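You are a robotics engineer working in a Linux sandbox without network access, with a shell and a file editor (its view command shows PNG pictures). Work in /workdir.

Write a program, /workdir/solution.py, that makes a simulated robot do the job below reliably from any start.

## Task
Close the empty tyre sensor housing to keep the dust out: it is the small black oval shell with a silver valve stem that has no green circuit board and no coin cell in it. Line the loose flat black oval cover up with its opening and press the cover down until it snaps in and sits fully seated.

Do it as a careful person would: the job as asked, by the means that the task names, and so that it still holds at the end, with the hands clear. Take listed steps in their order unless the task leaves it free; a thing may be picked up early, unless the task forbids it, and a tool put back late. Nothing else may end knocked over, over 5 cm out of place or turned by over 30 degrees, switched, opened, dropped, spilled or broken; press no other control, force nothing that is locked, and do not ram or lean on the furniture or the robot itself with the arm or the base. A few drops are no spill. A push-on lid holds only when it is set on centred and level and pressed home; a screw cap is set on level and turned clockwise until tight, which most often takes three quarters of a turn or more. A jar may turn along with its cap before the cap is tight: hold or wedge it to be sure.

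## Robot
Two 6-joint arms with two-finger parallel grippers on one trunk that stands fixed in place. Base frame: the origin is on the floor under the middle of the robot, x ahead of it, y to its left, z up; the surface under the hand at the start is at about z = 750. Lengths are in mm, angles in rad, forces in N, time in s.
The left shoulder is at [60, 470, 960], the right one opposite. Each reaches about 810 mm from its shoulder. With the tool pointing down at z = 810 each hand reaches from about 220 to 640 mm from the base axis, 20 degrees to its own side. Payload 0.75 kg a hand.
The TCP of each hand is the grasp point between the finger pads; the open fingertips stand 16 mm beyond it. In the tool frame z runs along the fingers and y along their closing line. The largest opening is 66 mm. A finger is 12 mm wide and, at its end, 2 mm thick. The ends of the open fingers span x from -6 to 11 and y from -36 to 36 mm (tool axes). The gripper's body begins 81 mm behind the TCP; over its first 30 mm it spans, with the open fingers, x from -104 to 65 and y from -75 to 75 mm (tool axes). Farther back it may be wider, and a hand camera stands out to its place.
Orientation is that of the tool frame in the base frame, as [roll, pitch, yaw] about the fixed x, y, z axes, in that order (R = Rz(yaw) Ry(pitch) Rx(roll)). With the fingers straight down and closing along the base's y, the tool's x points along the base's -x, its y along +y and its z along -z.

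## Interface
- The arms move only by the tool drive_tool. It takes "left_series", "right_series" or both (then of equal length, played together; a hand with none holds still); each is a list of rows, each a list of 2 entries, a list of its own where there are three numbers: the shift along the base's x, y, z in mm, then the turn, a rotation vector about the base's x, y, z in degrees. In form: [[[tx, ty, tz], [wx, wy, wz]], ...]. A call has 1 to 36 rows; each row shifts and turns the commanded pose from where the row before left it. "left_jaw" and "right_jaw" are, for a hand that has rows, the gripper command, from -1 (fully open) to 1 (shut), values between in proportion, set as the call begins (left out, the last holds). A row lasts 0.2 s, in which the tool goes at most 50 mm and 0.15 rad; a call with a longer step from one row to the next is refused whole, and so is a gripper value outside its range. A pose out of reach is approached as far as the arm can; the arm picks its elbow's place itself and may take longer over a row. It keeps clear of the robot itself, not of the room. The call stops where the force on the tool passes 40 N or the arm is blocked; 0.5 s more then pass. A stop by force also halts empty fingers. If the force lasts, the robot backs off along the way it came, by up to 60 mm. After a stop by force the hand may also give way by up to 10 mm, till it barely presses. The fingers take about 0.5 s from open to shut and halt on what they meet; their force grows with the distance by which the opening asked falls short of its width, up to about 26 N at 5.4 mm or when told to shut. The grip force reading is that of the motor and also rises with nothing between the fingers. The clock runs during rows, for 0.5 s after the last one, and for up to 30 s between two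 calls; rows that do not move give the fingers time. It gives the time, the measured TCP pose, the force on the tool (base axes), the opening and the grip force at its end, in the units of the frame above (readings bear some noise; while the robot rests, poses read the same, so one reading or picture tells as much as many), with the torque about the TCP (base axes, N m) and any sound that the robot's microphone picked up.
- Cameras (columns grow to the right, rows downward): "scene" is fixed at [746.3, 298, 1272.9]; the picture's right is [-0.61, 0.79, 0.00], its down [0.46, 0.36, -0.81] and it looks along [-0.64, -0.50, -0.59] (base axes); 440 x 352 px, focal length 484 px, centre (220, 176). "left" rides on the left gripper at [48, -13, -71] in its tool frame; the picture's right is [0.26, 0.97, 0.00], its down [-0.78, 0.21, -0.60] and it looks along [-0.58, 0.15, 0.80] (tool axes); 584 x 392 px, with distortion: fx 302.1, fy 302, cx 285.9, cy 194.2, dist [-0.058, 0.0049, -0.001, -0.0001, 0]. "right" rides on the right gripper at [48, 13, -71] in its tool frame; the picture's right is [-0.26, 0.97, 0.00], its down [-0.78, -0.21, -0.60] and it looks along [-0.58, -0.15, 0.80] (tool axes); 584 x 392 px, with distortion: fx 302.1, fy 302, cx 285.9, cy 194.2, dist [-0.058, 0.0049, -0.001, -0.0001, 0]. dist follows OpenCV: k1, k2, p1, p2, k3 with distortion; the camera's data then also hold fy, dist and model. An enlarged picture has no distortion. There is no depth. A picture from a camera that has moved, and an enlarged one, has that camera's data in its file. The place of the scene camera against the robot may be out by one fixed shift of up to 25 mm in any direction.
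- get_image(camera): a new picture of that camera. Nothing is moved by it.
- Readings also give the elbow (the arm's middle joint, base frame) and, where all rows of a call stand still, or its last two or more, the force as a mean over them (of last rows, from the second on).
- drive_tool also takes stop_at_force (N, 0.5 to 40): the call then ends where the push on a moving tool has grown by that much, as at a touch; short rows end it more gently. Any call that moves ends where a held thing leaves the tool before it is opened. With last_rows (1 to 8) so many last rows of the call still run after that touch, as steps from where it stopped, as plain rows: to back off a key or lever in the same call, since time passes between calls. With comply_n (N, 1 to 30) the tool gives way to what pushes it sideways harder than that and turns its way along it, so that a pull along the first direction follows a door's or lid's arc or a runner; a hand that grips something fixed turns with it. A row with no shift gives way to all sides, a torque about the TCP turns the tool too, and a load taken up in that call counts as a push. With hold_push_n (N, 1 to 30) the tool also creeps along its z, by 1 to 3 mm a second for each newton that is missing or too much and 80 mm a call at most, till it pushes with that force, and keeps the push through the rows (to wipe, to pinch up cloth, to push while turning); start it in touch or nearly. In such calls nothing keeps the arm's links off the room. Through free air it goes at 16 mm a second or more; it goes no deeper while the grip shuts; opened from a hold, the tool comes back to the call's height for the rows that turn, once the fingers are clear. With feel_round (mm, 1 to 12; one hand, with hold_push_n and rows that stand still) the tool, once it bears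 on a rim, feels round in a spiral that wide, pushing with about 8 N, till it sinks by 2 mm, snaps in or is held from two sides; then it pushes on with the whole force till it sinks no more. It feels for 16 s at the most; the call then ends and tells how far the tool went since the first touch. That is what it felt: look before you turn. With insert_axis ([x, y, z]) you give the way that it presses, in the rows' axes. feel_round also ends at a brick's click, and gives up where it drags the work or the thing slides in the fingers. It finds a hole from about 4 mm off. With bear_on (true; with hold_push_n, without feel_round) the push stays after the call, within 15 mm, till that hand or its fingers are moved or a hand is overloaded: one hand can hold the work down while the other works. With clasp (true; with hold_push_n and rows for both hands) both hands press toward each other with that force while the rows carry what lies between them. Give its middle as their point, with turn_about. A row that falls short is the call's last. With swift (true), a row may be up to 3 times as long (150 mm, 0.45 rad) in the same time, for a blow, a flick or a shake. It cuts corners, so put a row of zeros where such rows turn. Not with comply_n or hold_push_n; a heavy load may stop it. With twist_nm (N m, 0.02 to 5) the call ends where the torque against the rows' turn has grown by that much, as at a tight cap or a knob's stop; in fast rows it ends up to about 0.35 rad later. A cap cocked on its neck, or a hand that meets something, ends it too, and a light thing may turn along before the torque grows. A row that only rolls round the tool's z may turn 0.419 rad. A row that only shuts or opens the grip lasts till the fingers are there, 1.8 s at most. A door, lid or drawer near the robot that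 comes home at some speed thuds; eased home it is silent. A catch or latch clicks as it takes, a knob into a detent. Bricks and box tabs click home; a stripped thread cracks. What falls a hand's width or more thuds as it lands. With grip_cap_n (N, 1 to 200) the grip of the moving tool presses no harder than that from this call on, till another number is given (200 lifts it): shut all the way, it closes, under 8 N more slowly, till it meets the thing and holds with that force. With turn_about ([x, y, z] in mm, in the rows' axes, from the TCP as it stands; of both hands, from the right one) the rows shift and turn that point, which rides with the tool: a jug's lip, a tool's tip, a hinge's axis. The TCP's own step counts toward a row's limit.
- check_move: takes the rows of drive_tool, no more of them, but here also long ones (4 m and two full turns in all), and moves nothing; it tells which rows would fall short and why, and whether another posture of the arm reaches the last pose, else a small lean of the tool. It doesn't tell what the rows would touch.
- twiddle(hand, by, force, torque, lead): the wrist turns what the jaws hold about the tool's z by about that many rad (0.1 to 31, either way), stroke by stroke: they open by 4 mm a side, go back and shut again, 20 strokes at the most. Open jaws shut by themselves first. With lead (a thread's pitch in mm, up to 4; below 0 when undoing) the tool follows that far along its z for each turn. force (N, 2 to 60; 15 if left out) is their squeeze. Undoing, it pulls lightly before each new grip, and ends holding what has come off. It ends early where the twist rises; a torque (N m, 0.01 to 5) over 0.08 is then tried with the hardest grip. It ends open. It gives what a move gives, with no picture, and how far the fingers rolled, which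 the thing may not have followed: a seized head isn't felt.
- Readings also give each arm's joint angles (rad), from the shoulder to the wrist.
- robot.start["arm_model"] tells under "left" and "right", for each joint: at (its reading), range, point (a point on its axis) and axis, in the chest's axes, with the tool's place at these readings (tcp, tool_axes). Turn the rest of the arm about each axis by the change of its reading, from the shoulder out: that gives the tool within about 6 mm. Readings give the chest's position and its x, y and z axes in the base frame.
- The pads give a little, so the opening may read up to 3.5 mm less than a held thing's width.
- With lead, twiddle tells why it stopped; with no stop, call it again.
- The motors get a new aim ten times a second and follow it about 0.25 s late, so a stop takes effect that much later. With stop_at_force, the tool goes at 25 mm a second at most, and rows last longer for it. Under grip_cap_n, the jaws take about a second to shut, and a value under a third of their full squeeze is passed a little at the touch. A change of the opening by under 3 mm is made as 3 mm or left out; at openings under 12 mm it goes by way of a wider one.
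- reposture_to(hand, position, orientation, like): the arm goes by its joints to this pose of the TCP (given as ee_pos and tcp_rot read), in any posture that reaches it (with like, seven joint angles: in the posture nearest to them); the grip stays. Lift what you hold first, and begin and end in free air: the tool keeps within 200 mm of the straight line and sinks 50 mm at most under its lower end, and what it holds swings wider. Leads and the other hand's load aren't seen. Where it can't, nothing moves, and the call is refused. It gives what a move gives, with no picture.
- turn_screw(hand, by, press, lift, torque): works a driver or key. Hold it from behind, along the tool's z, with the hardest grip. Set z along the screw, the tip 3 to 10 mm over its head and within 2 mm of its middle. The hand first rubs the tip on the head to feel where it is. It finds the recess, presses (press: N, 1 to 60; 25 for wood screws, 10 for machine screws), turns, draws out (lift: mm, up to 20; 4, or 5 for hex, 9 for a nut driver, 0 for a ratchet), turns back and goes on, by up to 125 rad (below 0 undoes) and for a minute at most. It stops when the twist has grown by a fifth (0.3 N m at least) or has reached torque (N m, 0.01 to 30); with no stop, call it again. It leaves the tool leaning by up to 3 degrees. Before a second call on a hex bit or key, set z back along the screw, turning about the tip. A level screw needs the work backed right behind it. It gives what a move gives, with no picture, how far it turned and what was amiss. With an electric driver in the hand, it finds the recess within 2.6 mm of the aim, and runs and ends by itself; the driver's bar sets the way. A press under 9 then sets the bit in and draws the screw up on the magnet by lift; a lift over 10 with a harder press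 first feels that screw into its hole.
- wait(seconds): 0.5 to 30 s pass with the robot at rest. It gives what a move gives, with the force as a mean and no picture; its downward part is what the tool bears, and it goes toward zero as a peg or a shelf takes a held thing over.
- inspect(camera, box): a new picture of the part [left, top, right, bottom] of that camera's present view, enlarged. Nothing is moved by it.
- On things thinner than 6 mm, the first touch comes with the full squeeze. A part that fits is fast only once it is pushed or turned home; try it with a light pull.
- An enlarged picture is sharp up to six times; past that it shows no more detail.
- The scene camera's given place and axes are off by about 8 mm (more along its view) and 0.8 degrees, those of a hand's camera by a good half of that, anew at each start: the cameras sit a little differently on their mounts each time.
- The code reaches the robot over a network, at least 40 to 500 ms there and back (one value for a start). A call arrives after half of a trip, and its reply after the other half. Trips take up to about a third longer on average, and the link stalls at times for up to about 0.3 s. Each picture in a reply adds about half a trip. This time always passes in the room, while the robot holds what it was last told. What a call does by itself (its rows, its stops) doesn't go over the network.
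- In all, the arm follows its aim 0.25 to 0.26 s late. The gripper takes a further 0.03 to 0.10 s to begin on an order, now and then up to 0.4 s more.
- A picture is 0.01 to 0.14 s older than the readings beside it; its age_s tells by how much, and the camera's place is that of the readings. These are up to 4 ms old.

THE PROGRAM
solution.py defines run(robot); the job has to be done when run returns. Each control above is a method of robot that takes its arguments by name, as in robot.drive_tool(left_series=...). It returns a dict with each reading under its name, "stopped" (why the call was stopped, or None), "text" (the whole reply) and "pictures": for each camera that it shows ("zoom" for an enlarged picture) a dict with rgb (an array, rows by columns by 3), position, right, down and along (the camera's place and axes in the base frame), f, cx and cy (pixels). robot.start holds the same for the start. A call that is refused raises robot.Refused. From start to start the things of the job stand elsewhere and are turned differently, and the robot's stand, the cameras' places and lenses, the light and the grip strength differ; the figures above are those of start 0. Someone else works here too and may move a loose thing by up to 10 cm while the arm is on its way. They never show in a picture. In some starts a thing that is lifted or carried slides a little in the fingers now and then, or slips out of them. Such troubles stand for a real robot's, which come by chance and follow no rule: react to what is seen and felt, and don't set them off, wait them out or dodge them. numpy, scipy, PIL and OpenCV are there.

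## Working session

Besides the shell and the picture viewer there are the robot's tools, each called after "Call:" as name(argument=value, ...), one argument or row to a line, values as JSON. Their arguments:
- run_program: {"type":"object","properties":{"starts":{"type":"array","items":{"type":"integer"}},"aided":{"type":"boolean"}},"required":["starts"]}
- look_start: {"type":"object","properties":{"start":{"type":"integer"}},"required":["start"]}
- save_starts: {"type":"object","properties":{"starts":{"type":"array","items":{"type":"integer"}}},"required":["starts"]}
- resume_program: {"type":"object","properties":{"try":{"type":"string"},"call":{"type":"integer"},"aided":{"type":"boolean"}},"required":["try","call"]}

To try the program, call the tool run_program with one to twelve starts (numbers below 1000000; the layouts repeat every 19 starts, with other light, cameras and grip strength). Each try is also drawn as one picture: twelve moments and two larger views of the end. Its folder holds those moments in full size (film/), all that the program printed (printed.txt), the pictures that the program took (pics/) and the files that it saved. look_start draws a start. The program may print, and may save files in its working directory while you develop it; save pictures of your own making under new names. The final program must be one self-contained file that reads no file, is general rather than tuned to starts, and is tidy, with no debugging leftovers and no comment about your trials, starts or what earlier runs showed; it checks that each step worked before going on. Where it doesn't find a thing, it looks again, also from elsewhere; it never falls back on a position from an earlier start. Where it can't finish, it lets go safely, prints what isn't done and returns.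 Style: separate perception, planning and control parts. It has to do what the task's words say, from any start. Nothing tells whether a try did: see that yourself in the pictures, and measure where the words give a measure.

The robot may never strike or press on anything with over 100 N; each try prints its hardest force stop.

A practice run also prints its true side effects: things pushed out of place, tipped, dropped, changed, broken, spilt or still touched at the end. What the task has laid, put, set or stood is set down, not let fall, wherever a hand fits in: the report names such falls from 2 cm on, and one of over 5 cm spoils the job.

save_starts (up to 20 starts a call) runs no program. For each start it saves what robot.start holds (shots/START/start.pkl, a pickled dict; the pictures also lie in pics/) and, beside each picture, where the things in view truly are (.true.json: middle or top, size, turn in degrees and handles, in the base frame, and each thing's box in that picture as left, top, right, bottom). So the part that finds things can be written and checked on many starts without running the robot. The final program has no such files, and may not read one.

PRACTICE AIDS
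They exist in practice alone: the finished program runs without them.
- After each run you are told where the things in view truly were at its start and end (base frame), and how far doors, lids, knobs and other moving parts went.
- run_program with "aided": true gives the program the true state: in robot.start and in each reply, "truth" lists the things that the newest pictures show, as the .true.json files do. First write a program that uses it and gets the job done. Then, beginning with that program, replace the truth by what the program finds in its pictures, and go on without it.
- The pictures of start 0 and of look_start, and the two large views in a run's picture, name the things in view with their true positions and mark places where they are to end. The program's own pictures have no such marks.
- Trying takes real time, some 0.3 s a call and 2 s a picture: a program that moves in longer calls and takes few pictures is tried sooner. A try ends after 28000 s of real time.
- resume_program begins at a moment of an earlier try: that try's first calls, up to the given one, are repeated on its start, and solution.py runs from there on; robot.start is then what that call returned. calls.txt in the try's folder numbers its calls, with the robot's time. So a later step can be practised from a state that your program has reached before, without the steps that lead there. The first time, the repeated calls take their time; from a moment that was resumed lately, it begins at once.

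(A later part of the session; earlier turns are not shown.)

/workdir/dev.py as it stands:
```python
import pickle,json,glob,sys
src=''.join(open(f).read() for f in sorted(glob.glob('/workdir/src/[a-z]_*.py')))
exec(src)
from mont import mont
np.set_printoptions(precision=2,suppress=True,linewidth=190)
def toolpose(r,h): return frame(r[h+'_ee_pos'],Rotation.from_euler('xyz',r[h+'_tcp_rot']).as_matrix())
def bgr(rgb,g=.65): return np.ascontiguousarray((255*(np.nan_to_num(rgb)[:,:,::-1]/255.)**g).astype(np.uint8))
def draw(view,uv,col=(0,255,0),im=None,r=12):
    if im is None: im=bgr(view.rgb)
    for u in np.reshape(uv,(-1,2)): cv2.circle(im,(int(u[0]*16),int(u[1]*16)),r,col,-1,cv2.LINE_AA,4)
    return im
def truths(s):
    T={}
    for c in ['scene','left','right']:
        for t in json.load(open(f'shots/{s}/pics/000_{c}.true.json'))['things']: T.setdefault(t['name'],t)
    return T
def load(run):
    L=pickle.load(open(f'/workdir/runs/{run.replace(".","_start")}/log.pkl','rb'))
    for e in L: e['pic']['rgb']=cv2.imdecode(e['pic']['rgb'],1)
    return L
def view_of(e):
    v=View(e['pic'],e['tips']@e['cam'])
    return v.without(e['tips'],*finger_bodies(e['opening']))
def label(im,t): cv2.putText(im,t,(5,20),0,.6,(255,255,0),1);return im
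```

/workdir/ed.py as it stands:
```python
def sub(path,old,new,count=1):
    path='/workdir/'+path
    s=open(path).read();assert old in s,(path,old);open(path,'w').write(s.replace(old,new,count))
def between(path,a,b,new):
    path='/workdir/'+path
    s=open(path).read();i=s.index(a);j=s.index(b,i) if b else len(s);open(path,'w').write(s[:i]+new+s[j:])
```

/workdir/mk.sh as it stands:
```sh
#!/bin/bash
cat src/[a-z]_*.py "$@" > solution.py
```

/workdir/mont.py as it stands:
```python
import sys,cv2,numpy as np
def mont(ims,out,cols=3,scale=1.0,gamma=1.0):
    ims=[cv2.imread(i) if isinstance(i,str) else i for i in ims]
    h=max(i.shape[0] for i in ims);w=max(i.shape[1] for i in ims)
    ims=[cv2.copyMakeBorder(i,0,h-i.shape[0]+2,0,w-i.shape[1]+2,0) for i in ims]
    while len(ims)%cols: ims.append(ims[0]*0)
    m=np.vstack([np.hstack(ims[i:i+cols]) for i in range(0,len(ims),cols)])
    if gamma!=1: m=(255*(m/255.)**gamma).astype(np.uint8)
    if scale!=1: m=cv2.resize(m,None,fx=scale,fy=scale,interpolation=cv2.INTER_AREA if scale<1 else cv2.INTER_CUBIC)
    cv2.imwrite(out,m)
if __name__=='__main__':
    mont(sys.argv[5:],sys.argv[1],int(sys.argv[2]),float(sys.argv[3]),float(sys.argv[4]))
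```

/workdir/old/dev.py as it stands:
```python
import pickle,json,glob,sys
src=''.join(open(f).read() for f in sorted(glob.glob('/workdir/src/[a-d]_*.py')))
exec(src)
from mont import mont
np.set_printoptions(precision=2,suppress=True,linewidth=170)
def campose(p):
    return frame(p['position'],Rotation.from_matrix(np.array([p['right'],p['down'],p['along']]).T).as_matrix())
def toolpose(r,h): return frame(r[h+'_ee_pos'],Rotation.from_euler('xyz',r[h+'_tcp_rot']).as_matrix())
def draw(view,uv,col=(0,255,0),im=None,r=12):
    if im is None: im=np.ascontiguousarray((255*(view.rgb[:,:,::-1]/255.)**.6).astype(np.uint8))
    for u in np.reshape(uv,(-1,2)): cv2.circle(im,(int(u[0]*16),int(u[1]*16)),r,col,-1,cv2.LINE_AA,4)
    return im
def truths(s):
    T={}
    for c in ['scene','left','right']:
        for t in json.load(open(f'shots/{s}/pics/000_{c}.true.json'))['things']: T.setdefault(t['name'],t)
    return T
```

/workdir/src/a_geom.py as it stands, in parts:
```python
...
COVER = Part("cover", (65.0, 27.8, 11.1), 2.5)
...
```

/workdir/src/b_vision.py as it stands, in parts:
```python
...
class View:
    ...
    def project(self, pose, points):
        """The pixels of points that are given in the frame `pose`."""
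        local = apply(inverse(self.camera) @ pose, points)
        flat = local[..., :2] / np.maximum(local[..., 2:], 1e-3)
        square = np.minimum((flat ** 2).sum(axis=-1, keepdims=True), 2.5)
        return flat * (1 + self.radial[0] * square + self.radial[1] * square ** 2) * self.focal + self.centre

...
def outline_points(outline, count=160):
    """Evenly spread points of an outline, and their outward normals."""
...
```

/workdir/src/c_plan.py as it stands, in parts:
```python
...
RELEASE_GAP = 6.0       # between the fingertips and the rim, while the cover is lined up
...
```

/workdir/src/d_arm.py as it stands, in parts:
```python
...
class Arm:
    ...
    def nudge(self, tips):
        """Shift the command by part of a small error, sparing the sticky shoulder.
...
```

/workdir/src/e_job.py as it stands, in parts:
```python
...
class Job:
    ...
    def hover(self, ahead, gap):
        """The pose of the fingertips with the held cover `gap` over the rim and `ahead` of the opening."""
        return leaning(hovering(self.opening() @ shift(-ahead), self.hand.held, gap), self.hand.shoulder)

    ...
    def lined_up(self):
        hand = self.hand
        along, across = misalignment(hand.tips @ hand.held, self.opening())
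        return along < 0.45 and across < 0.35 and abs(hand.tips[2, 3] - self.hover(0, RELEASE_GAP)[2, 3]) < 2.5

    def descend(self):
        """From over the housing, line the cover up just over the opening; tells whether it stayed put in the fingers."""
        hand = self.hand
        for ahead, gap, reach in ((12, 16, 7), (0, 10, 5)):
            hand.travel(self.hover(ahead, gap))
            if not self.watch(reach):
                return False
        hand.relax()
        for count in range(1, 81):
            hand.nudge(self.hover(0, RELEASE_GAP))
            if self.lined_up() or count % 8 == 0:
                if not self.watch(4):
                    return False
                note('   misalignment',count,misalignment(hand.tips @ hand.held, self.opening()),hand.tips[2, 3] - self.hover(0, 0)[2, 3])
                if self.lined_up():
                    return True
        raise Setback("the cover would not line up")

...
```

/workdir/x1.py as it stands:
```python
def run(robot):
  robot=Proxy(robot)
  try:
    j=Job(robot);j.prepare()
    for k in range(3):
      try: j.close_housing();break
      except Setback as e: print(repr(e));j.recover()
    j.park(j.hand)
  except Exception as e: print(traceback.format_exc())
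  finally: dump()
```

View /workdir/v/a.png

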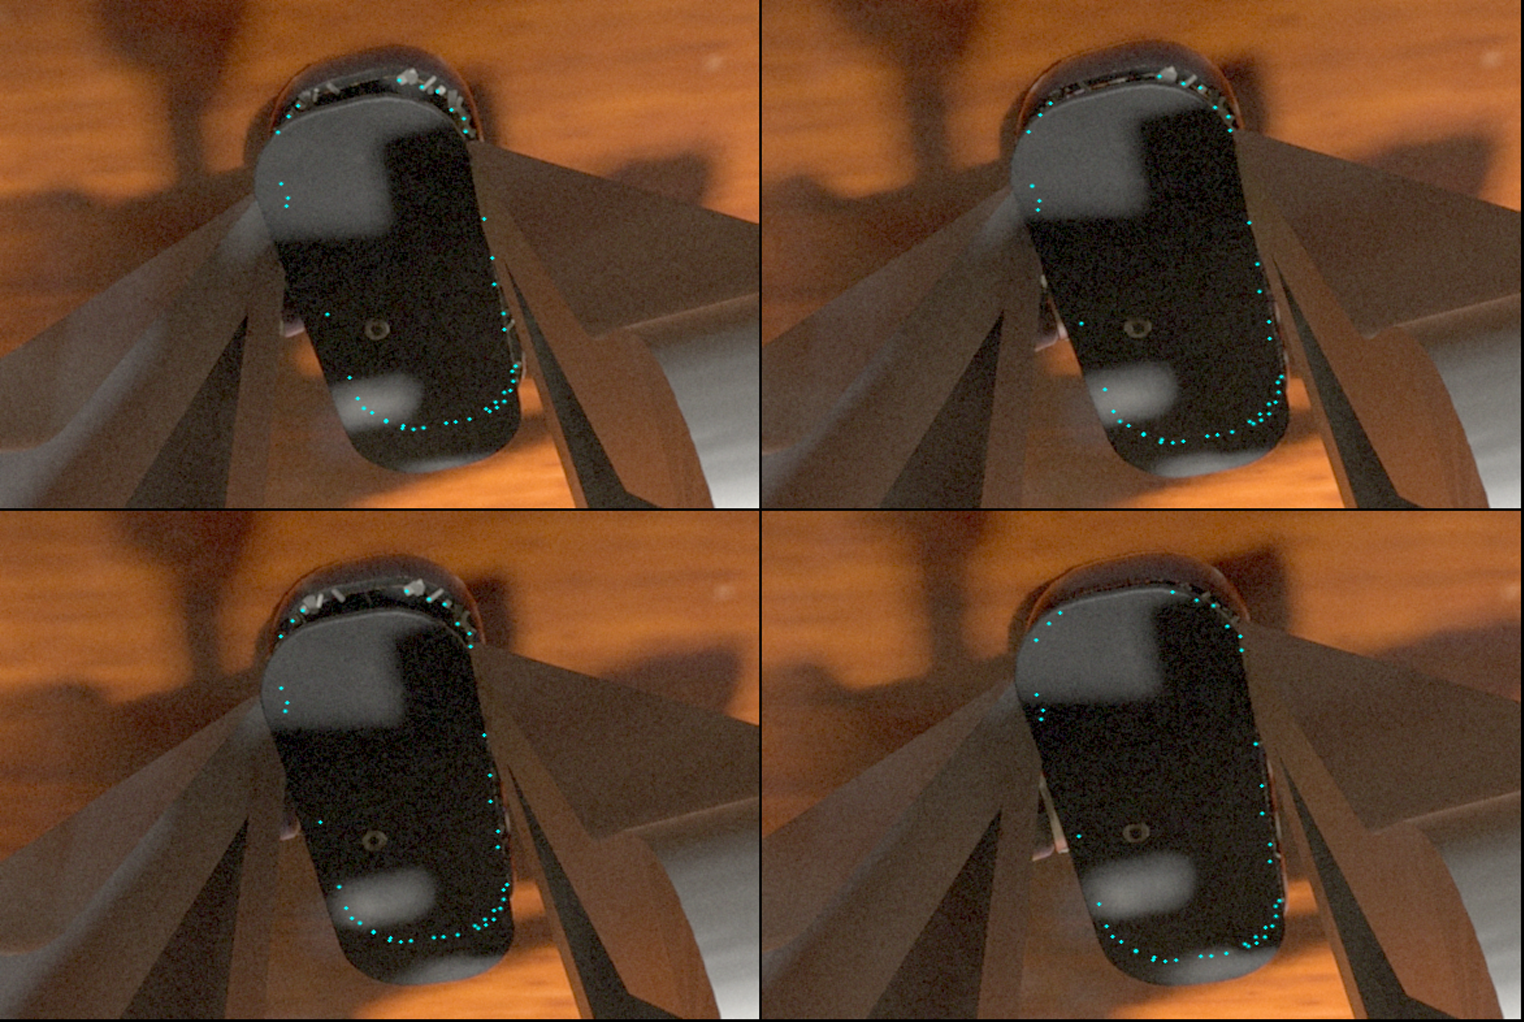

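```bash
cd /workdir; for s in 8 1 0 4; do echo == $s; grep -A7 -B4 -E "grip 34" runs/039_start$s/dbg.txt | cut -c1-170; tail -9 runs/039_start$s/dbg.txt | grep -E "truth|INSP"; done
cat > t19.py <<'E'
from dev import *
o=[]
for r in sys.argv[1:]:
    L=load(r)
    idx=[i for i,e in enumerate(L) if e['tag'].startswith('inspect')]
    for i in [idx[0]-1]+idx[:2]:
        e=L[i];im=label(bgr(e['pic']['rgb'],.5),f'{r} {i}');v=view_of(e)
        for part,pose in e.get('fits',[]):
            if part=='cover': draw(v,v.project(pose,outline_points(COVER.outline,30)[0]),im=im,r=14)
        o.append(im)
mont(o,'v/a.png',3,.95)
E
python3 t19.py 039.8 039.0 039.4
```

```text
== 8
[28] c99 r watch<descend<line cove 1.00 rel [-19.98   1.35   2.25  -3.39   0.    -2.69] abs [ 358.1 -162.8  769.5] -117.8 [-0.4 -0.5]
   slid 0.38 1.0
[28] c99 r watch<descend<line hous ncc 0.71/0.16 d [ 0.06 -0.12] rel [-20.14  -1.12  -6.81  -3.     0.46  -3.46] abs [ 356.3 -161.9  760.3] -118.6 [0. 0.]
   misalignment 7 (np.float64(0.34471111203498594), np.float64(0.22279623540723437)) 6.155108536483567
    grip 34 -> 33.9 [0.  0.  0.2]
      truth r cover [358.0, -169.0, 762.0] -120.0 0 [761.0, 764.0]
[29] c102 r inspect cove 0.71 rel [-20.46  -1.22  -4.52  -3.09  -0.77  -3.13] abs [ 356.2 -161.5  762.8] -118.3 [-0.1 -1.2]
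[29] c102 r inspect hous ncc 0.62/0.25 d [0.04 0.01] rel [-20.1   -1.12  -7.01  -3.     0.46  -3.46] abs [ 356.3 -161.9  760.3] -118.6 [0. 0.]
   INSPECT [-0.33 -0.25  2.48 -0.05 -1.24  0.3 ] 0.7074829931972789
    travel r [ 348. -180.  778.] -115 err [-0.5 -1.4 -2.5 -0.2  0.4  0.1]
    travel r [ 356. -162.  778.] -119 err [-0.1  0.6  2.8  0.3 -0.3  0.1]
    travel r [ 356. -162.  774.] -119 err [ 0.6 -0.5  1.1 -0.   0.2 -0.1]
      truth housing [342.0, -160.0, 763.0] 59.0 0 [750.0, 776.0]
      truth r cover [358.0, -169.0, 761.0] -121.0 0 [759.0, 762.0]
   INSPECT [ 1.15  0.82  1.29  0.33 -1.66  0.34] 0.75625
== 1
[32] c113 r watch<descend<line cove 1.00 rel [-19.39  -0.16   2.12   1.23   0.67   1.29] abs [ 301.8 -119.6  768.3] -128.7 [-0.4  1.3]
   slid 0.07 1.0
[32] c113 r watch<descend<line hous ncc 0.73/0.21 d [-0.18  0.1 ] rel [-19.53  -0.72  -7.45   1.68  -0.65   1.22] abs [ 301.3 -118.9  758.8] -128.7 [0. 0.]
   misalignment 5 (np.float64(0.14430894880244693), np.float64(0.24421440078143253)) 6.626566901172623
    grip 34 -> 33.8 [-0.22 -0.02  0.21]
      truth r cover [298.0, -110.0, 762.0] -128.0 0 [761.0, 764.0]
[33] c116 r inspect cove 0.82 rel [-19.78  -0.35  -4.88   1.79  -0.27   1.31] abs [ 301.6 -119.   761.5] -128.7 [0.1 0.3]
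[33] c116 r inspect hous ncc 0.35/0.23 d [-0.  -0.2] rel [-19.7   -0.76  -7.63   1.68  -0.54   1.22] abs [ 301.2 -118.8  758.8] -128.7 [0. 0.]
   INSPECT [-0.04  0.29  2.73  0.11  0.27  0.08] 0.825
    travel r [ 289. -135.  776.] -130 err [-0.4 -0.2 -0.5 -0.1  0.2  0.1]
    travel r [ 301. -119.  777.] -129 err [-0.3  0.1  0.2  0.  -0.3 -0. ]
    travel r [ 301. -119.  773.] -129 err [-1.1  0.7  0.3 -0.   0.1  0.1]
      truth housing [283.0, -99.0, 763.0] 52.0 0 [750.0, 776.0]
      truth r cover [298.0, -110.0, 761.0] -128.0 0 [759.0, 762.0]
   INSPECT [ 0.45  0.27  1.55  0.08 -0.27 -0.17] 0.79375
== 0
[53] c171 r watch<descend<line cove 1.00 rel [-18.46   0.7    1.42   0.14   0.12  -1.29] abs [ 413.6 -154.3  768. ] -138.1 [0.1 1. ]
   slid 0.13 1.0
[53] c171 r watch<descend<line hous ncc 0.62/0.24 d [0.17 0.13] rel [-19.48   0.94  -8.1    0.06  -0.88  -1.48] abs [ 414.6 -153.6  758.5] -138.3 [0. 0.]
   misalignment 4 (np.float64(0.4271439214299164), np.float64(0.26955371959170504)) 6.756481962729708
    grip 34 -> 34.0 [ 0.12  0.1  -0.11]
      truth r cover [414.0, -149.0, 762.0] -136.0 0 [761.0, 764.0]
[54] c174 r inspect cove 0.64 rel [-19.79   0.76  -5.37   0.06  -0.94  -2.11] abs [ 414.8 -153.2  761.2] -138.9 [ 0.1 -0. ]
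[54] c174 r inspect hous ncc 0.53/0.52 d [-2.66  0.61] rel [-21.96   1.6   -8.05   0.01  -0.93  -1.48] abs [ 417.  -152.3  758.5] -138.3 [0. 0.]
   INSPECT [-0.43 -0.18  2.65  0.05 -0.01 -0.63] 0.6375
    travel r [ 400. -166.  776.] -137 err [ 0.7 -0.2 -0.5 -0.   0.  -0. ]
    travel r [ 415. -154.  777.] -138 err [-0.3  0.4  1.3  0.1 -0.1 -0. ]
    travel r [ 415. -154.  773.] -138 err [ 1.   1.6  1.5  0.2 -0.2 -0.1]
      truth housing [400.0, -136.0, 763.0] 44.0 0 [750.0, 776.0]
      truth r cover [413.0, -150.0, 761.0] -136.0 0 [759.0, 762.0]
   INSPECT [ 0.6  -0.01  1.5   0.03 -0.48 -0.27] 0.55
== 4
[27] c100 r watch<descend<line cove 1.00 rel [-19.39  -0.12   0.93   1.2   -5.54  -0.14] abs [363.9 -95.3 771.9] -105.6 [0.5 1.5]
   slid 0.12 1.0
[27] c100 r watch<descend<line hous ncc 0.48/0.29 d [ 0.26 -0.06] rel [-17.99  -0.04  -9.89 -10.79  -1.32 176.92] abs [363.8 -95.4 761. ] 71.8 [0. 0.]
   misalignment 5 (np.float64(0.07716604746238787), np.float64(0.06364169035572179)) 6.6263686313193375
    grip 34 -> 34.0 [-0.2 -0.1  0. ]
      truth r cover [362.0, -91.0, 764.0] -98.0 6 [760.0, 768.0]
[28] c103 r inspect cove 0.59 rel [-19.95   0.5   -7.5    1.62  -7.83   0.27] abs [364.6 -94.1 763.6] -105.2 [ 0.9 -0.8]
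[28] c103 r inspect hous ncc 0.36/0.24 d [-0.02 -0.11] rel [-18.11   0.23  -9.91 -10.79  -1.32 176.92] abs [363.9 -95.4 761. ] 71.8 [0. 0.]
   INSPECT [-1.52  0.34  2.61  0.97 -0.81  2.97] 0.5875
    travel r [ 359. -114.  779.] -105 err [0.3 1.3 0.7 0.  0.2 0.1]
    travel r [364. -95. 779.] -108 err [ 1.  -0.8  3.7  0.5 -0.5 -0.2]
    travel r [364. -95. 775.] -108 err [0.3 0.9 0.6 0.1 0.1 0. ]
      truth r cover [363.0, -90.0, 761.0] -102.0 0 [759.0, 762.0]
   INSPECT [-1.04  0.19  1.64  0.08  0.41 -1.01] 0.5125
```

View /workdir/v/a.png

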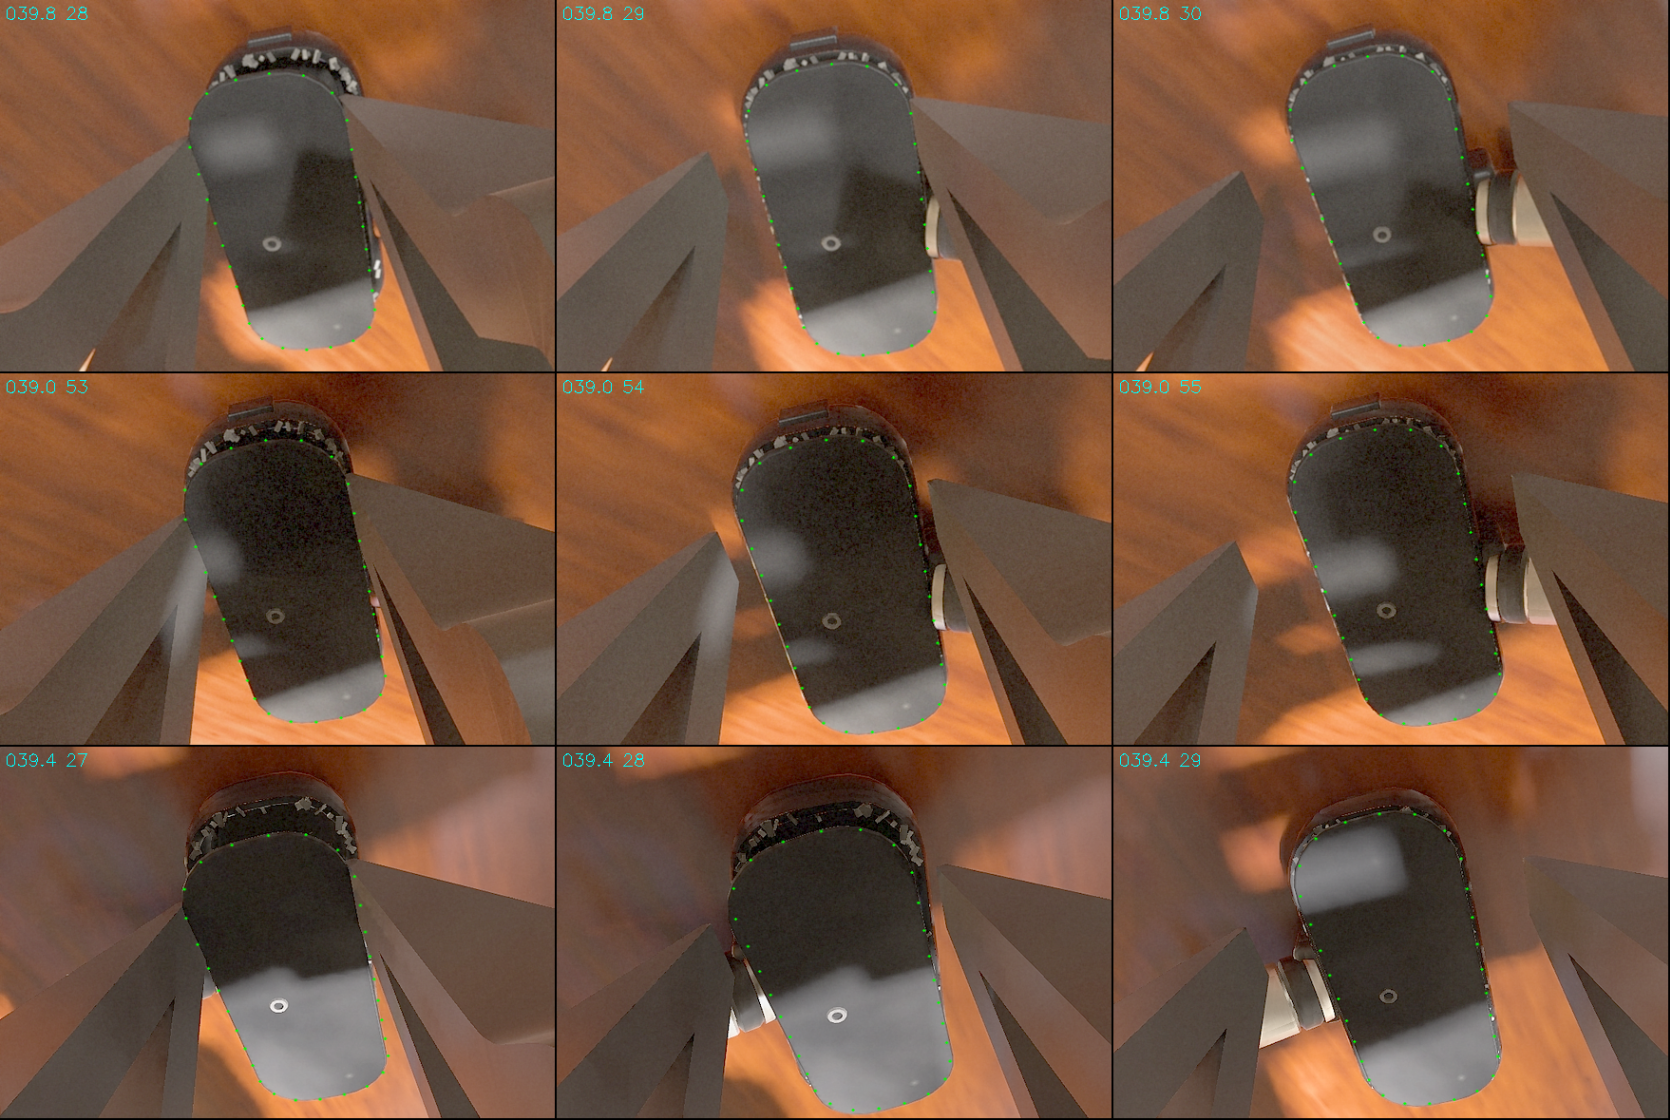

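```bash
cd /workdir; cp -r src old/src5; python3 - <<'E'
from ed import *
sub('src/e_job.py','along < 0.45 and across < 0.35','along < 0.8 and across < 0.6')
sub('src/e_job.py','hand.nudge(self.hover(0, RELEASE_GAP))','hand.nudge(self.hover(0.3, RELEASE_GAP))')
sub('src/e_job.py','(0, 10, 5))','(2, 10, 5))')
E
./mk.sh xlib.py x1.py
```

```text
(no output)
```

Call:
run_program(
  starts=[2,7,11,12,13,15],
  aided=true,
)

```text
start 2: the program ran to its end; ended at 157 s after 121 calls; force stops 0; side effects: none; picture: runs/040_start2/film.png
truly, at the start (base frame, mm): empty sensor housing middle [418.0, -16.0, 763.0], turned -87.0 degrees; spares box lid middle [620.0, 176.0, 898.0], turned to -0.0 degrees (shut 0.0, open 150.0); sensor cover middle [400.0, 100.0, 751.0], turned -90.0 degrees; nail brush middle [490.0, 430.0, 767.0], turned -115.0 degrees; spares box middle [622.0, 184.0, 825.0], turned -21.0 degrees; valve nut middle [431.0, -19.0, 764.0], turned to 0.0 degrees (shut 0.0, open 720.0); old coin cell middle [600.0, -156.0, 753.0], turned -77.0 degrees; sensor board middle [606.0, -181.0, 753.0], turned -77.0 degrees; sponge middle [565.0, 570.0, 766.0]; zip bag flap middle [626.0, -56.0, 752.0], turned to -0.0 degrees (shut 0.0, open 120.0); zip bag middle [637.0, -70.0, 753.0], turned -90.0 degrees; new coin cell middle [649.0, -85.0, 753.0], turned 28.0 degrees; zip bag flap middle [666.0, -157.0, 752.0], turned to -0.0 degrees (shut 0.0, open 120.0); new coin cell middle [684.0, -137.0, 755.0], turned -66.0 degrees; zip bag middle [675.0, -171.0, 753.0], turned -90.0 degrees; old coin cell middle [696.0, -13.0, 755.0], turned -83.0 degrees
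truly, at the end (base frame, mm): empty sensor housing middle [418.0, -16.0, 763.0], turned -87.0 degrees; nail brush middle [490.0, 430.0, 767.0], turned -115.0 degrees; bare sensor board middle [522.0, -547.0, 753.0], turned -95.0 degrees; sponge middle [565.0, 570.0, 766.0]; tester button middle [550.0, -593.0, 774.0], slid to -0.0 (shut 0.0, open 2.0); spares box lid middle [620.0, 176.0, 898.0], turned to -0.0 degrees (shut 0.0, open 150.0); new coin cell middle [511.0, -652.0, 753.0], turned -50.0 degrees; marker pen middle [490.0, 680.0, 759.0], turned -15.0 degrees; sensor cover middle [399.0, -17.0, 761.0], turned -87.0 degrees; spares box middle [622.0, 184.0, 825.0], turned -21.0 degrees; valve nut middle [431.0, -19.0, 764.0], turned to 0.0 degrees (shut 0.0, open 720.0)
truly, parts that move: spares box lid turns from 0 (shut) to 150 (open) degrees: -0 at the start, -0 to -0 on the way, -0 at the end; valve nut turns from 0 (shut) to 720 (open) degrees: 0 at the start, 0 to 0 on the way, 0 at the end; zip bag flap turns from 0 (shut) to 120 (open) degrees: -0 at the start, -0 to -0 on the way, -0 at the end; zip bag flap turns from 0 (shut) to 120 (open) degrees: -0 at the start, -0 to -0 on the way, -0 at the end; lamp switch slides from 0 (shut) to 12 (open) mm: 12 at the start, 12 to 12 on the way, 12 at the end; tester button slides from 0 (shut) to 2 (open) mm: -0 at the start, -0 to -0 on the way, -0 at the end; zip bag flap turns from 0 (shut) to 120 (open) degrees: -0 at the start, -0 to -0 on the way, -0 at the end; valve nut turns from 0 (shut) to 720 (open) degrees: 0 at the start, 0 to 0 on the way, 0 at the end
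True

start 7: the program ran to its end; ended at 309 s after 212 calls; force stops 0; side effects: none; picture: runs/040_start7/film.png
truly, at the start (base frame, mm): empty sensor housing middle [482.0, -4.0, 763.0], turned 31.0 degrees; valve nut middle [478.0, 9.0, 764.0], turned to 0.0 degrees (shut 0.0, open 720.0); sensor cover middle [450.0, 100.0, 751.0], turned -90.0 degrees; old coin cell middle [650.0, -156.0, 753.0], turned -77.0 degrees; spares box lid middle [670.0, 176.0, 898.0], turned to -0.0 degrees (shut 0.0, open 150.0); sensor board middle [656.0, -181.0, 753.0], turned -77.0 degrees; nail brush middle [540.0, 430.0, 767.0], turned -115.0 degrees; zip bag flap middle [676.0, -56.0, 752.0], turned to -0.0 degrees (shut 0.0, open 120.0); zip bag middle [687.0, -70.0, 753.0], turned -90.0 degrees; new coin cell middle [699.0, -85.0, 753.0], turned 28.0 degrees; spares box middle [672.0, 184.0, 825.0], turned -21.0 degrees; zip bag flap middle [716.0, -157.0, 752.0], turned to -0.0 degrees (shut 0.0, open 120.0); new coin cell middle [734.0, -137.0, 755.0], turned -66.0 degrees; zip bag middle [725.0, -171.0, 753.0], turned -90.0 degrees; zip bag middle [749.0, -123.0, 755.0], turned -90.0 degrees; new coin cell middle [738.0, -184.0, 753.0], turned -132.0 degrees
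truly, at the end (base frame, mm): empty sensor housing middle [449.0, -31.0, 763.0], turned 33.0 degrees; lamp switch middle [333.0, 586.0, 786.0], slid to 12.0 (shut 0.0, open 12.0); nail brush middle [540.0, 430.0, 767.0], turned -115.0 degrees; bare sensor board middle [572.0, -547.0, 753.0], turned -95.0 degrees; tester button middle [600.0, -593.0, 774.0], slid to -0.0 (shut 0.0, open 2.0); sensor cover middle [459.0, -47.0, 761.0], turned -146.0 degrees
truly, parts that move: valve nut turns from 0 (shut) to 720 (open) degrees: 0 at the start, 0 to 0 on the way, 0 at the end; spares box lid turns from 0 (shut) to 150 (open) degrees: -0 at the start, -0 to -0 on the way, -0 at the end; zip bag flap turns from 0 (shut) to 120 (open) degrees: -0 at the start, -0 to -0 on the way, -0 at the end; zip bag flap turns from 0 (shut) to 120 (open) degrees: -0 at the start, -0 to -0 on the way, -0 at the end; lamp switch slides from 0 (shut) to 12 (open) mm: 12 at the start, 12 to 12 on the way, 12 at the end; tester button slides from 0 (shut) to 2 (open) mm: -0 at the start, -0 to -0 on the way, -0 at the end; valve nut turns from 0 (shut) to 720 (open) degrees: 0 at the start, 0 to 0 on the way, 0 at the end; zip bag flap turns from 0 (shut) to 120 (open) degrees: -0 at the start, -0 to -0 on the way, -0 at the end
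Setback('the cover keeps sliding in the fingers')
True

start 11: the program ran to its end; ended at 238 s after 208 calls; force stops 0; side effects: housing empty was pushed out of place; picture: runs/040_start11/film.png
truly, at the start (base frame, mm): empty sensor housing middle [523.0, -104.0, 763.0], turned 123.0 degrees; sensor cover middle [400.0, 100.0, 751.0], turned -90.0 degrees; spares box lid middle [620.0, 176.0, 898.0], turned to -0.0 degrees (shut 0.0, open 150.0); spares box middle [622.0, 184.0, 825.0], turned -21.0 degrees; valve nut middle [510.0, -108.0, 764.0], turned to 0.0 degrees (shut 0.0, open 720.0); thread spool middle [664.0, 168.0, 774.0], turned -90.0 degrees; nail brush middle [490.0, 430.0, 767.0], turned -115.0 degrees; zip bag flap middle [626.0, -56.0, 752.0], turned to -0.0 degrees (shut 0.0, open 120.0); old coin cell middle [600.0, -156.0, 753.0], turned -77.0 degrees; sensor board middle [606.0, -181.0, 753.0], turned -77.0 degrees; zip bag middle [637.0, -70.0, 753.0], turned -90.0 degrees; old coin cell middle [696.0, -13.0, 755.0], turned -83.0 degrees; new coin cell middle [649.0, -85.0, 753.0], turned 28.0 degrees; open tyre sensor middle [716.0, -24.0, 763.0], turned -83.0 degrees; sensor board middle [699.0, -38.0, 755.0], turned -83.0 degrees; valve nut middle [730.0, -28.0, 765.0], turned to 0.0 degrees (shut 0.0, open 720.0)
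truly, at the end (base frame, mm): empty sensor housing middle [476.0, -138.0, 763.0], turned 113.0 degrees; valve nut middle [463.0, -140.0, 764.0], turned to 3.9 degrees (shut 0.0, open 720.0); bare sensor board middle [522.0, -547.0, 753.0], turned -95.0 degrees; sensor cover middle [494.0, -131.0, 761.0], turned -67.0 degrees; tester button middle [550.0, -593.0, 774.0], slid to -0.0 (shut 0.0, open 2.0); sponge middle [565.0, 570.0, 766.0]; spares box lid middle [620.0, 176.0, 898.0], turned to -0.0 degrees (shut 0.0, open 150.0); new coin cell middle [511.0, -652.0, 753.0], turned -50.0 degrees; marker pen middle [490.0, 680.0, 759.0], turned -15.0 degrees; spares box middle [622.0, 184.0, 825.0], turned -21.0 degrees
truly, parts that move: spares box lid turns from 0 (shut) to 150 (open) degrees: -0 at the start, -0 to -0 on the way, -0 at the end; valve nut turns from 0 (shut) to 720 (open) degrees: 0 at the start, 0 to 0 on the way, 0 at the end; zip bag flap turns from 0 (shut) to 120 (open) degrees: -0 at the start, -0 to -0 on the way, -0 at the end; valve nut turns from 0 (shut) to 720 (open) degrees: 0 at the start, 0 to 0 on the way, 0 at the end; valve nut turns from 0 (shut) to 720 (open) degrees: 0 at the start, 0 to 3.9 on the way, 3.9 at the end; zip bag flap turns from 0 (shut) to 120 (open) degrees: -0 at the start, -0 to -0 on the way, -0 at the end; zip bag flap turns from 0 (shut) to 120 (open) degrees: -0 at the start, -0 to -0 on the way, -0 at the end; lamp switch slides from 0 (shut) to 12 (open) mm: 12 at the start, 12 to 12 on the way, 12 at the end
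Setback('the housing is not where it was')
True

start 12: the program ran to its end; ended at 234 s after 173 calls; force stops 0; side effects: none; picture: runs/040_start12/film.png
truly, at the start (base frame, mm): empty sensor housing middle [462.0, 0.0, 763.0], turned -20.0 degrees; valve nut middle [469.0, 11.0, 764.0], turned to 0.0 degrees (shut 0.0, open 720.0); sensor cover middle [450.0, 100.0, 751.0], turned -90.0 degrees; spares box lid middle [670.0, 176.0, 898.0], turned to -0.0 degrees (shut 0.0, open 150.0); spares box middle [672.0, 184.0, 825.0], turned -21.0 degrees; nail brush middle [540.0, 430.0, 767.0], turned -115.0 degrees; old coin cell middle [650.0, -156.0, 753.0], turned -77.0 degrees; sensor board middle [656.0, -181.0, 753.0], turned -77.0 degrees; zip bag flap middle [676.0, -56.0, 752.0], turned to -0.0 degrees (shut 0.0, open 120.0); zip bag middle [687.0, -70.0, 753.0], turned -90.0 degrees; new coin cell middle [699.0, -85.0, 753.0], turned 28.0 degrees; lamp switch middle [333.0, 586.0, 786.0], slid to 12.0 (shut 0.0, open 12.0); zip bag flap middle [716.0, -157.0, 752.0], turned to -0.0 degrees (shut 0.0, open 120.0)
truly, at the end (base frame, mm): empty sensor housing middle [441.0, -23.0, 763.0], turned -20.0 degrees; bare sensor board middle [572.0, -547.0, 753.0], turned -95.0 degrees; sensor cover middle [434.0, -41.0, 761.0], turned 161.0 degrees; tester button middle [600.0, -593.0, 774.0], slid to -0.0 (shut 0.0, open 2.0)
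truly, parts that move: valve nut turns from 0 (shut) to 720 (open) degrees: 0 at the start, 0 to 0 on the way, 0 at the end; spares box lid turns from 0 (shut) to 150 (open) degrees: -0 at the start, -0 to -0 on the way, -0 at the end; zip bag flap turns from 0 (shut) to 120 (open) degrees: -0 at the start, -0 to -0 on the way, -0 at the end; lamp switch slides from 0 (shut) to 12 (open) mm: 12 at the start, 12 to 12 on the way, 12 at the end; zip bag flap turns from 0 (shut) to 120 (open) degrees: -0 at the start, -0 to -0 on the way, -0 at the end; tester button slides from 0 (shut) to 2 (open) mm: -0 at the start, -0 to -0 on the way, -0 at the end; zip bag flap turns from 0 (shut) to 120 (open) degrees: -0 at the start, -0 to -0 on the way, -0 at the end; valve nut turns from 0 (shut) to 720 (open) degrees: 0 at the start, 0 to 0 on the way, 0 at the end
Setback('the left arm stopped in row 3 (left hand): the held thing left the tool; the commanded pose is now the measured one')
True

start 13: the program ran to its end; ended at 139 s after 92 calls; force stops 0; side effects: none; picture: runs/040_start13/film.png
truly, at the start (base frame, mm): empty sensor housing middle [458.0, 34.0, 763.0], turned 42.0 degrees; sensor cover middle [400.0, 150.0, 751.0], turned -90.0 degrees; spares box lid middle [620.0, 226.0, 898.0], turned to -0.0 degrees (shut 0.0, open 150.0); valve nut middle [452.0, 46.0, 764.0], turned to 0.0 degrees (shut 0.0, open 720.0); spares box middle [622.0, 234.0, 825.0], turned -21.0 degrees; nail brush middle [490.0, 480.0, 767.0], turned -115.0 degrees; old coin cell middle [600.0, -106.0, 753.0], turned -77.0 degrees; sensor board middle [606.0, -131.0, 753.0], turned -77.0 degrees; zip bag middle [637.0, -20.0, 753.0], turned -90.0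 degrees; new coin cell middle [649.0, -35.0, 753.0], turned 28.0 degrees; zip bag flap middle [666.0, -107.0, 752.0], turned to -0.0 degrees (shut 0.0, open 120.0); new coin cell middle [684.0, -87.0, 755.0], turned -66.0 degrees; zip bag middle [675.0, -121.0, 753.0], turned -90.0 degrees; zip bag middle [699.0, -73.0, 755.0], turned -90.0 degrees; new coin cell middle [688.0, -134.0, 753.0], turned -132.0 degrees; zip bag flap middle [710.0, -61.0, 755.0], turned to -0.0 degrees (shut 0.0, open 120.0)
truly, at the end (base frame, mm): empty sensor housing middle [426.0, 69.0, 763.0], turned 43.0 degrees; nail brush middle [490.0, 480.0, 767.0], turned -115.0 degrees; bare sensor board middle [522.0, -497.0, 753.0], turned -95.0 degrees; tester button middle [550.0, -543.0, 774.0], slid to -0.0 (shut 0.0, open 2.0); new coin cell middle [511.0, -602.0, 753.0], turned -50.0 degrees; valve nut middle [420.0, 81.0, 764.0], turned to 0.0 degrees (shut 0.0, open 720.0); spares box lid middle [620.0, 226.0, 898.0], turned to -0.0 degrees (shut 0.0, open 150.0); spares box middle [622.0, 234.0, 825.0], turned -21.0 degrees; sensor cover middle [439.0, 55.0, 761.0], turned -138.0 degrees; cell tester middle [600.0, -535.0, 764.0], turned -90.0 degrees; reader switch middle [559.0, -630.0, 777.0], slid to 0.0 (shut 0.0, open 12.0); sponge middle [565.0, 620.0, 766.0]
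truly, parts that move: spares box lid turns from 0 (shut) to 150 (open) degrees: -0 at the start, -0 to -0 on the way, -0 at the end; valve nut turns from 0 (shut) to 720 (open) degrees: 0 at the start, 0 to 0 on the way, 0 at the end; zip bag flap turns from 0 (shut) to 120 (open) degrees: -0 at the start, -0 to -0 on the way, -0 at the end; zip bag flap turns from 0 (shut) to 120 (open) degrees: -0 at the start, -0 to -0 on the way, -0 at the end; lamp switch slides from 0 (shut) to 12 (open) mm: 12 at the start, 12 to 12 on the way, 12 at the end; zip bag flap turns from 0 (shut) to 120 (open) degrees: -0 at the start, -0 to -0 on the way, -0 at the end; tester button slides from 0 (shut) to 2 (open) mm: -0 at the start, -0 to -0 on the way, -0 at the end; reader switch slides from 0 (shut) to 12 (open) mm: 0 at the start, 0 to 0 on the way, 0 at the end
True

start 15: the program ran to its end; ended at 140 s after 119 calls; force stops 0; side effects: none; picture: runs/040_start15/film.png
truly, at the start (base frame, mm): empty sensor housing middle [512.0, -93.0, 763.0], turned -15.0 degrees; valve nut middle [518.0, -81.0, 764.0], turned to 0.0 degrees (shut 0.0, open 720.0); sensor cover middle [400.0, 100.0, 751.0], turned -90.0 degrees; spares box lid middle [620.0, 176.0, 898.0], turned to -0.0 degrees (shut 0.0, open 150.0); old coin cell middle [600.0, -156.0, 753.0], turned -77.0 degrees; sensor board middle [606.0, -181.0, 753.0], turned -77.0 degrees; spares box middle [622.0, 184.0, 825.0], turned -21.0 degrees; zip bag middle [637.0, -70.0, 753.0], turned -90.0 degrees; new coin cell middle [649.0, -85.0, 753.0], turned 28.0 degrees; zip bag flap middle [666.0, -157.0, 752.0], turned to -0.0 degrees (shut 0.0, open 120.0); zip bag middle [675.0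, -171.0, 753.0], turned -90.0 degrees; new coin cell middle [684.0, -137.0, 755.0], turned -66.0 degrees; new coin cell middle [688.0, -184.0, 753.0], turned -132.0 degrees; zip bag middle [699.0, -123.0, 755.0], turned -90.0 degrees; zip bag flap middle [710.0, -111.0, 755.0], turned to -0.0 degrees (shut 0.0, open 120.0); thread spool middle [664.0, 168.0, 774.0], turned -90.0 degrees
truly, at the end (base frame, mm): empty sensor housing middle [513.0, -92.0, 763.0], turned -15.0 degrees; nail brush middle [490.0, 430.0, 767.0], turned -115.0 degrees; bare sensor board middle [522.0, -547.0, 753.0], turned -95.0 degrees; tester button middle [550.0, -593.0, 774.0], slid to -0.0 (shut 0.0, open 2.0); sponge middle [565.0, 570.0, 766.0]; sensor cover middle [508.0, -110.0, 761.0], turned 165.0 degrees; spares box lid middle [620.0, 176.0, 898.0], turned to -0.0 degrees (shut 0.0, open 150.0); marker pen middle [490.0, 680.0, 759.0], turned -15.0 degrees; spares box middle [622.0, 184.0, 825.0], turned -21.0 degrees; valve nut middle [519.0, -80.0, 764.0], turned to 0.0 degrees (shut 0.0, open 720.0)
truly, parts that move: valve nut turns from 0 (shut) to 720 (open) degrees: 0 at the start, 0 to 0 on the way, 0 at the end; spares box lid turns from 0 (shut) to 150 (open) degrees: -0 at the start, -0 to -0 on the way, -0 at the end; zip bag flap turns from 0 (shut) to 120 (open) degrees: -0 at the start, -0 to -0 on the way, -0 at the end; zip bag flap turns from 0 (shut) to 120 (open) degrees: -0 at the start, -0 to -0 on the way, -0 at the end; lamp switch slides from 0 (shut) to 12 (open) mm: 12 at the start, 12 to 12 on the way, 12 at the end; tester button slides from 0 (shut) to 2 (open) mm: -0 at the start, -0 to -0 on the way, -0 at the end; zip bag flap turns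 from 0 (shut) to 120 (open) degrees: -0 at the start, -0 to -0 on the way, -0 at the end; valve nut turns from 0 (shut) to 720 (open) degrees: 0 at the start, 0 to 0 on the way, 0 at the end
True
```

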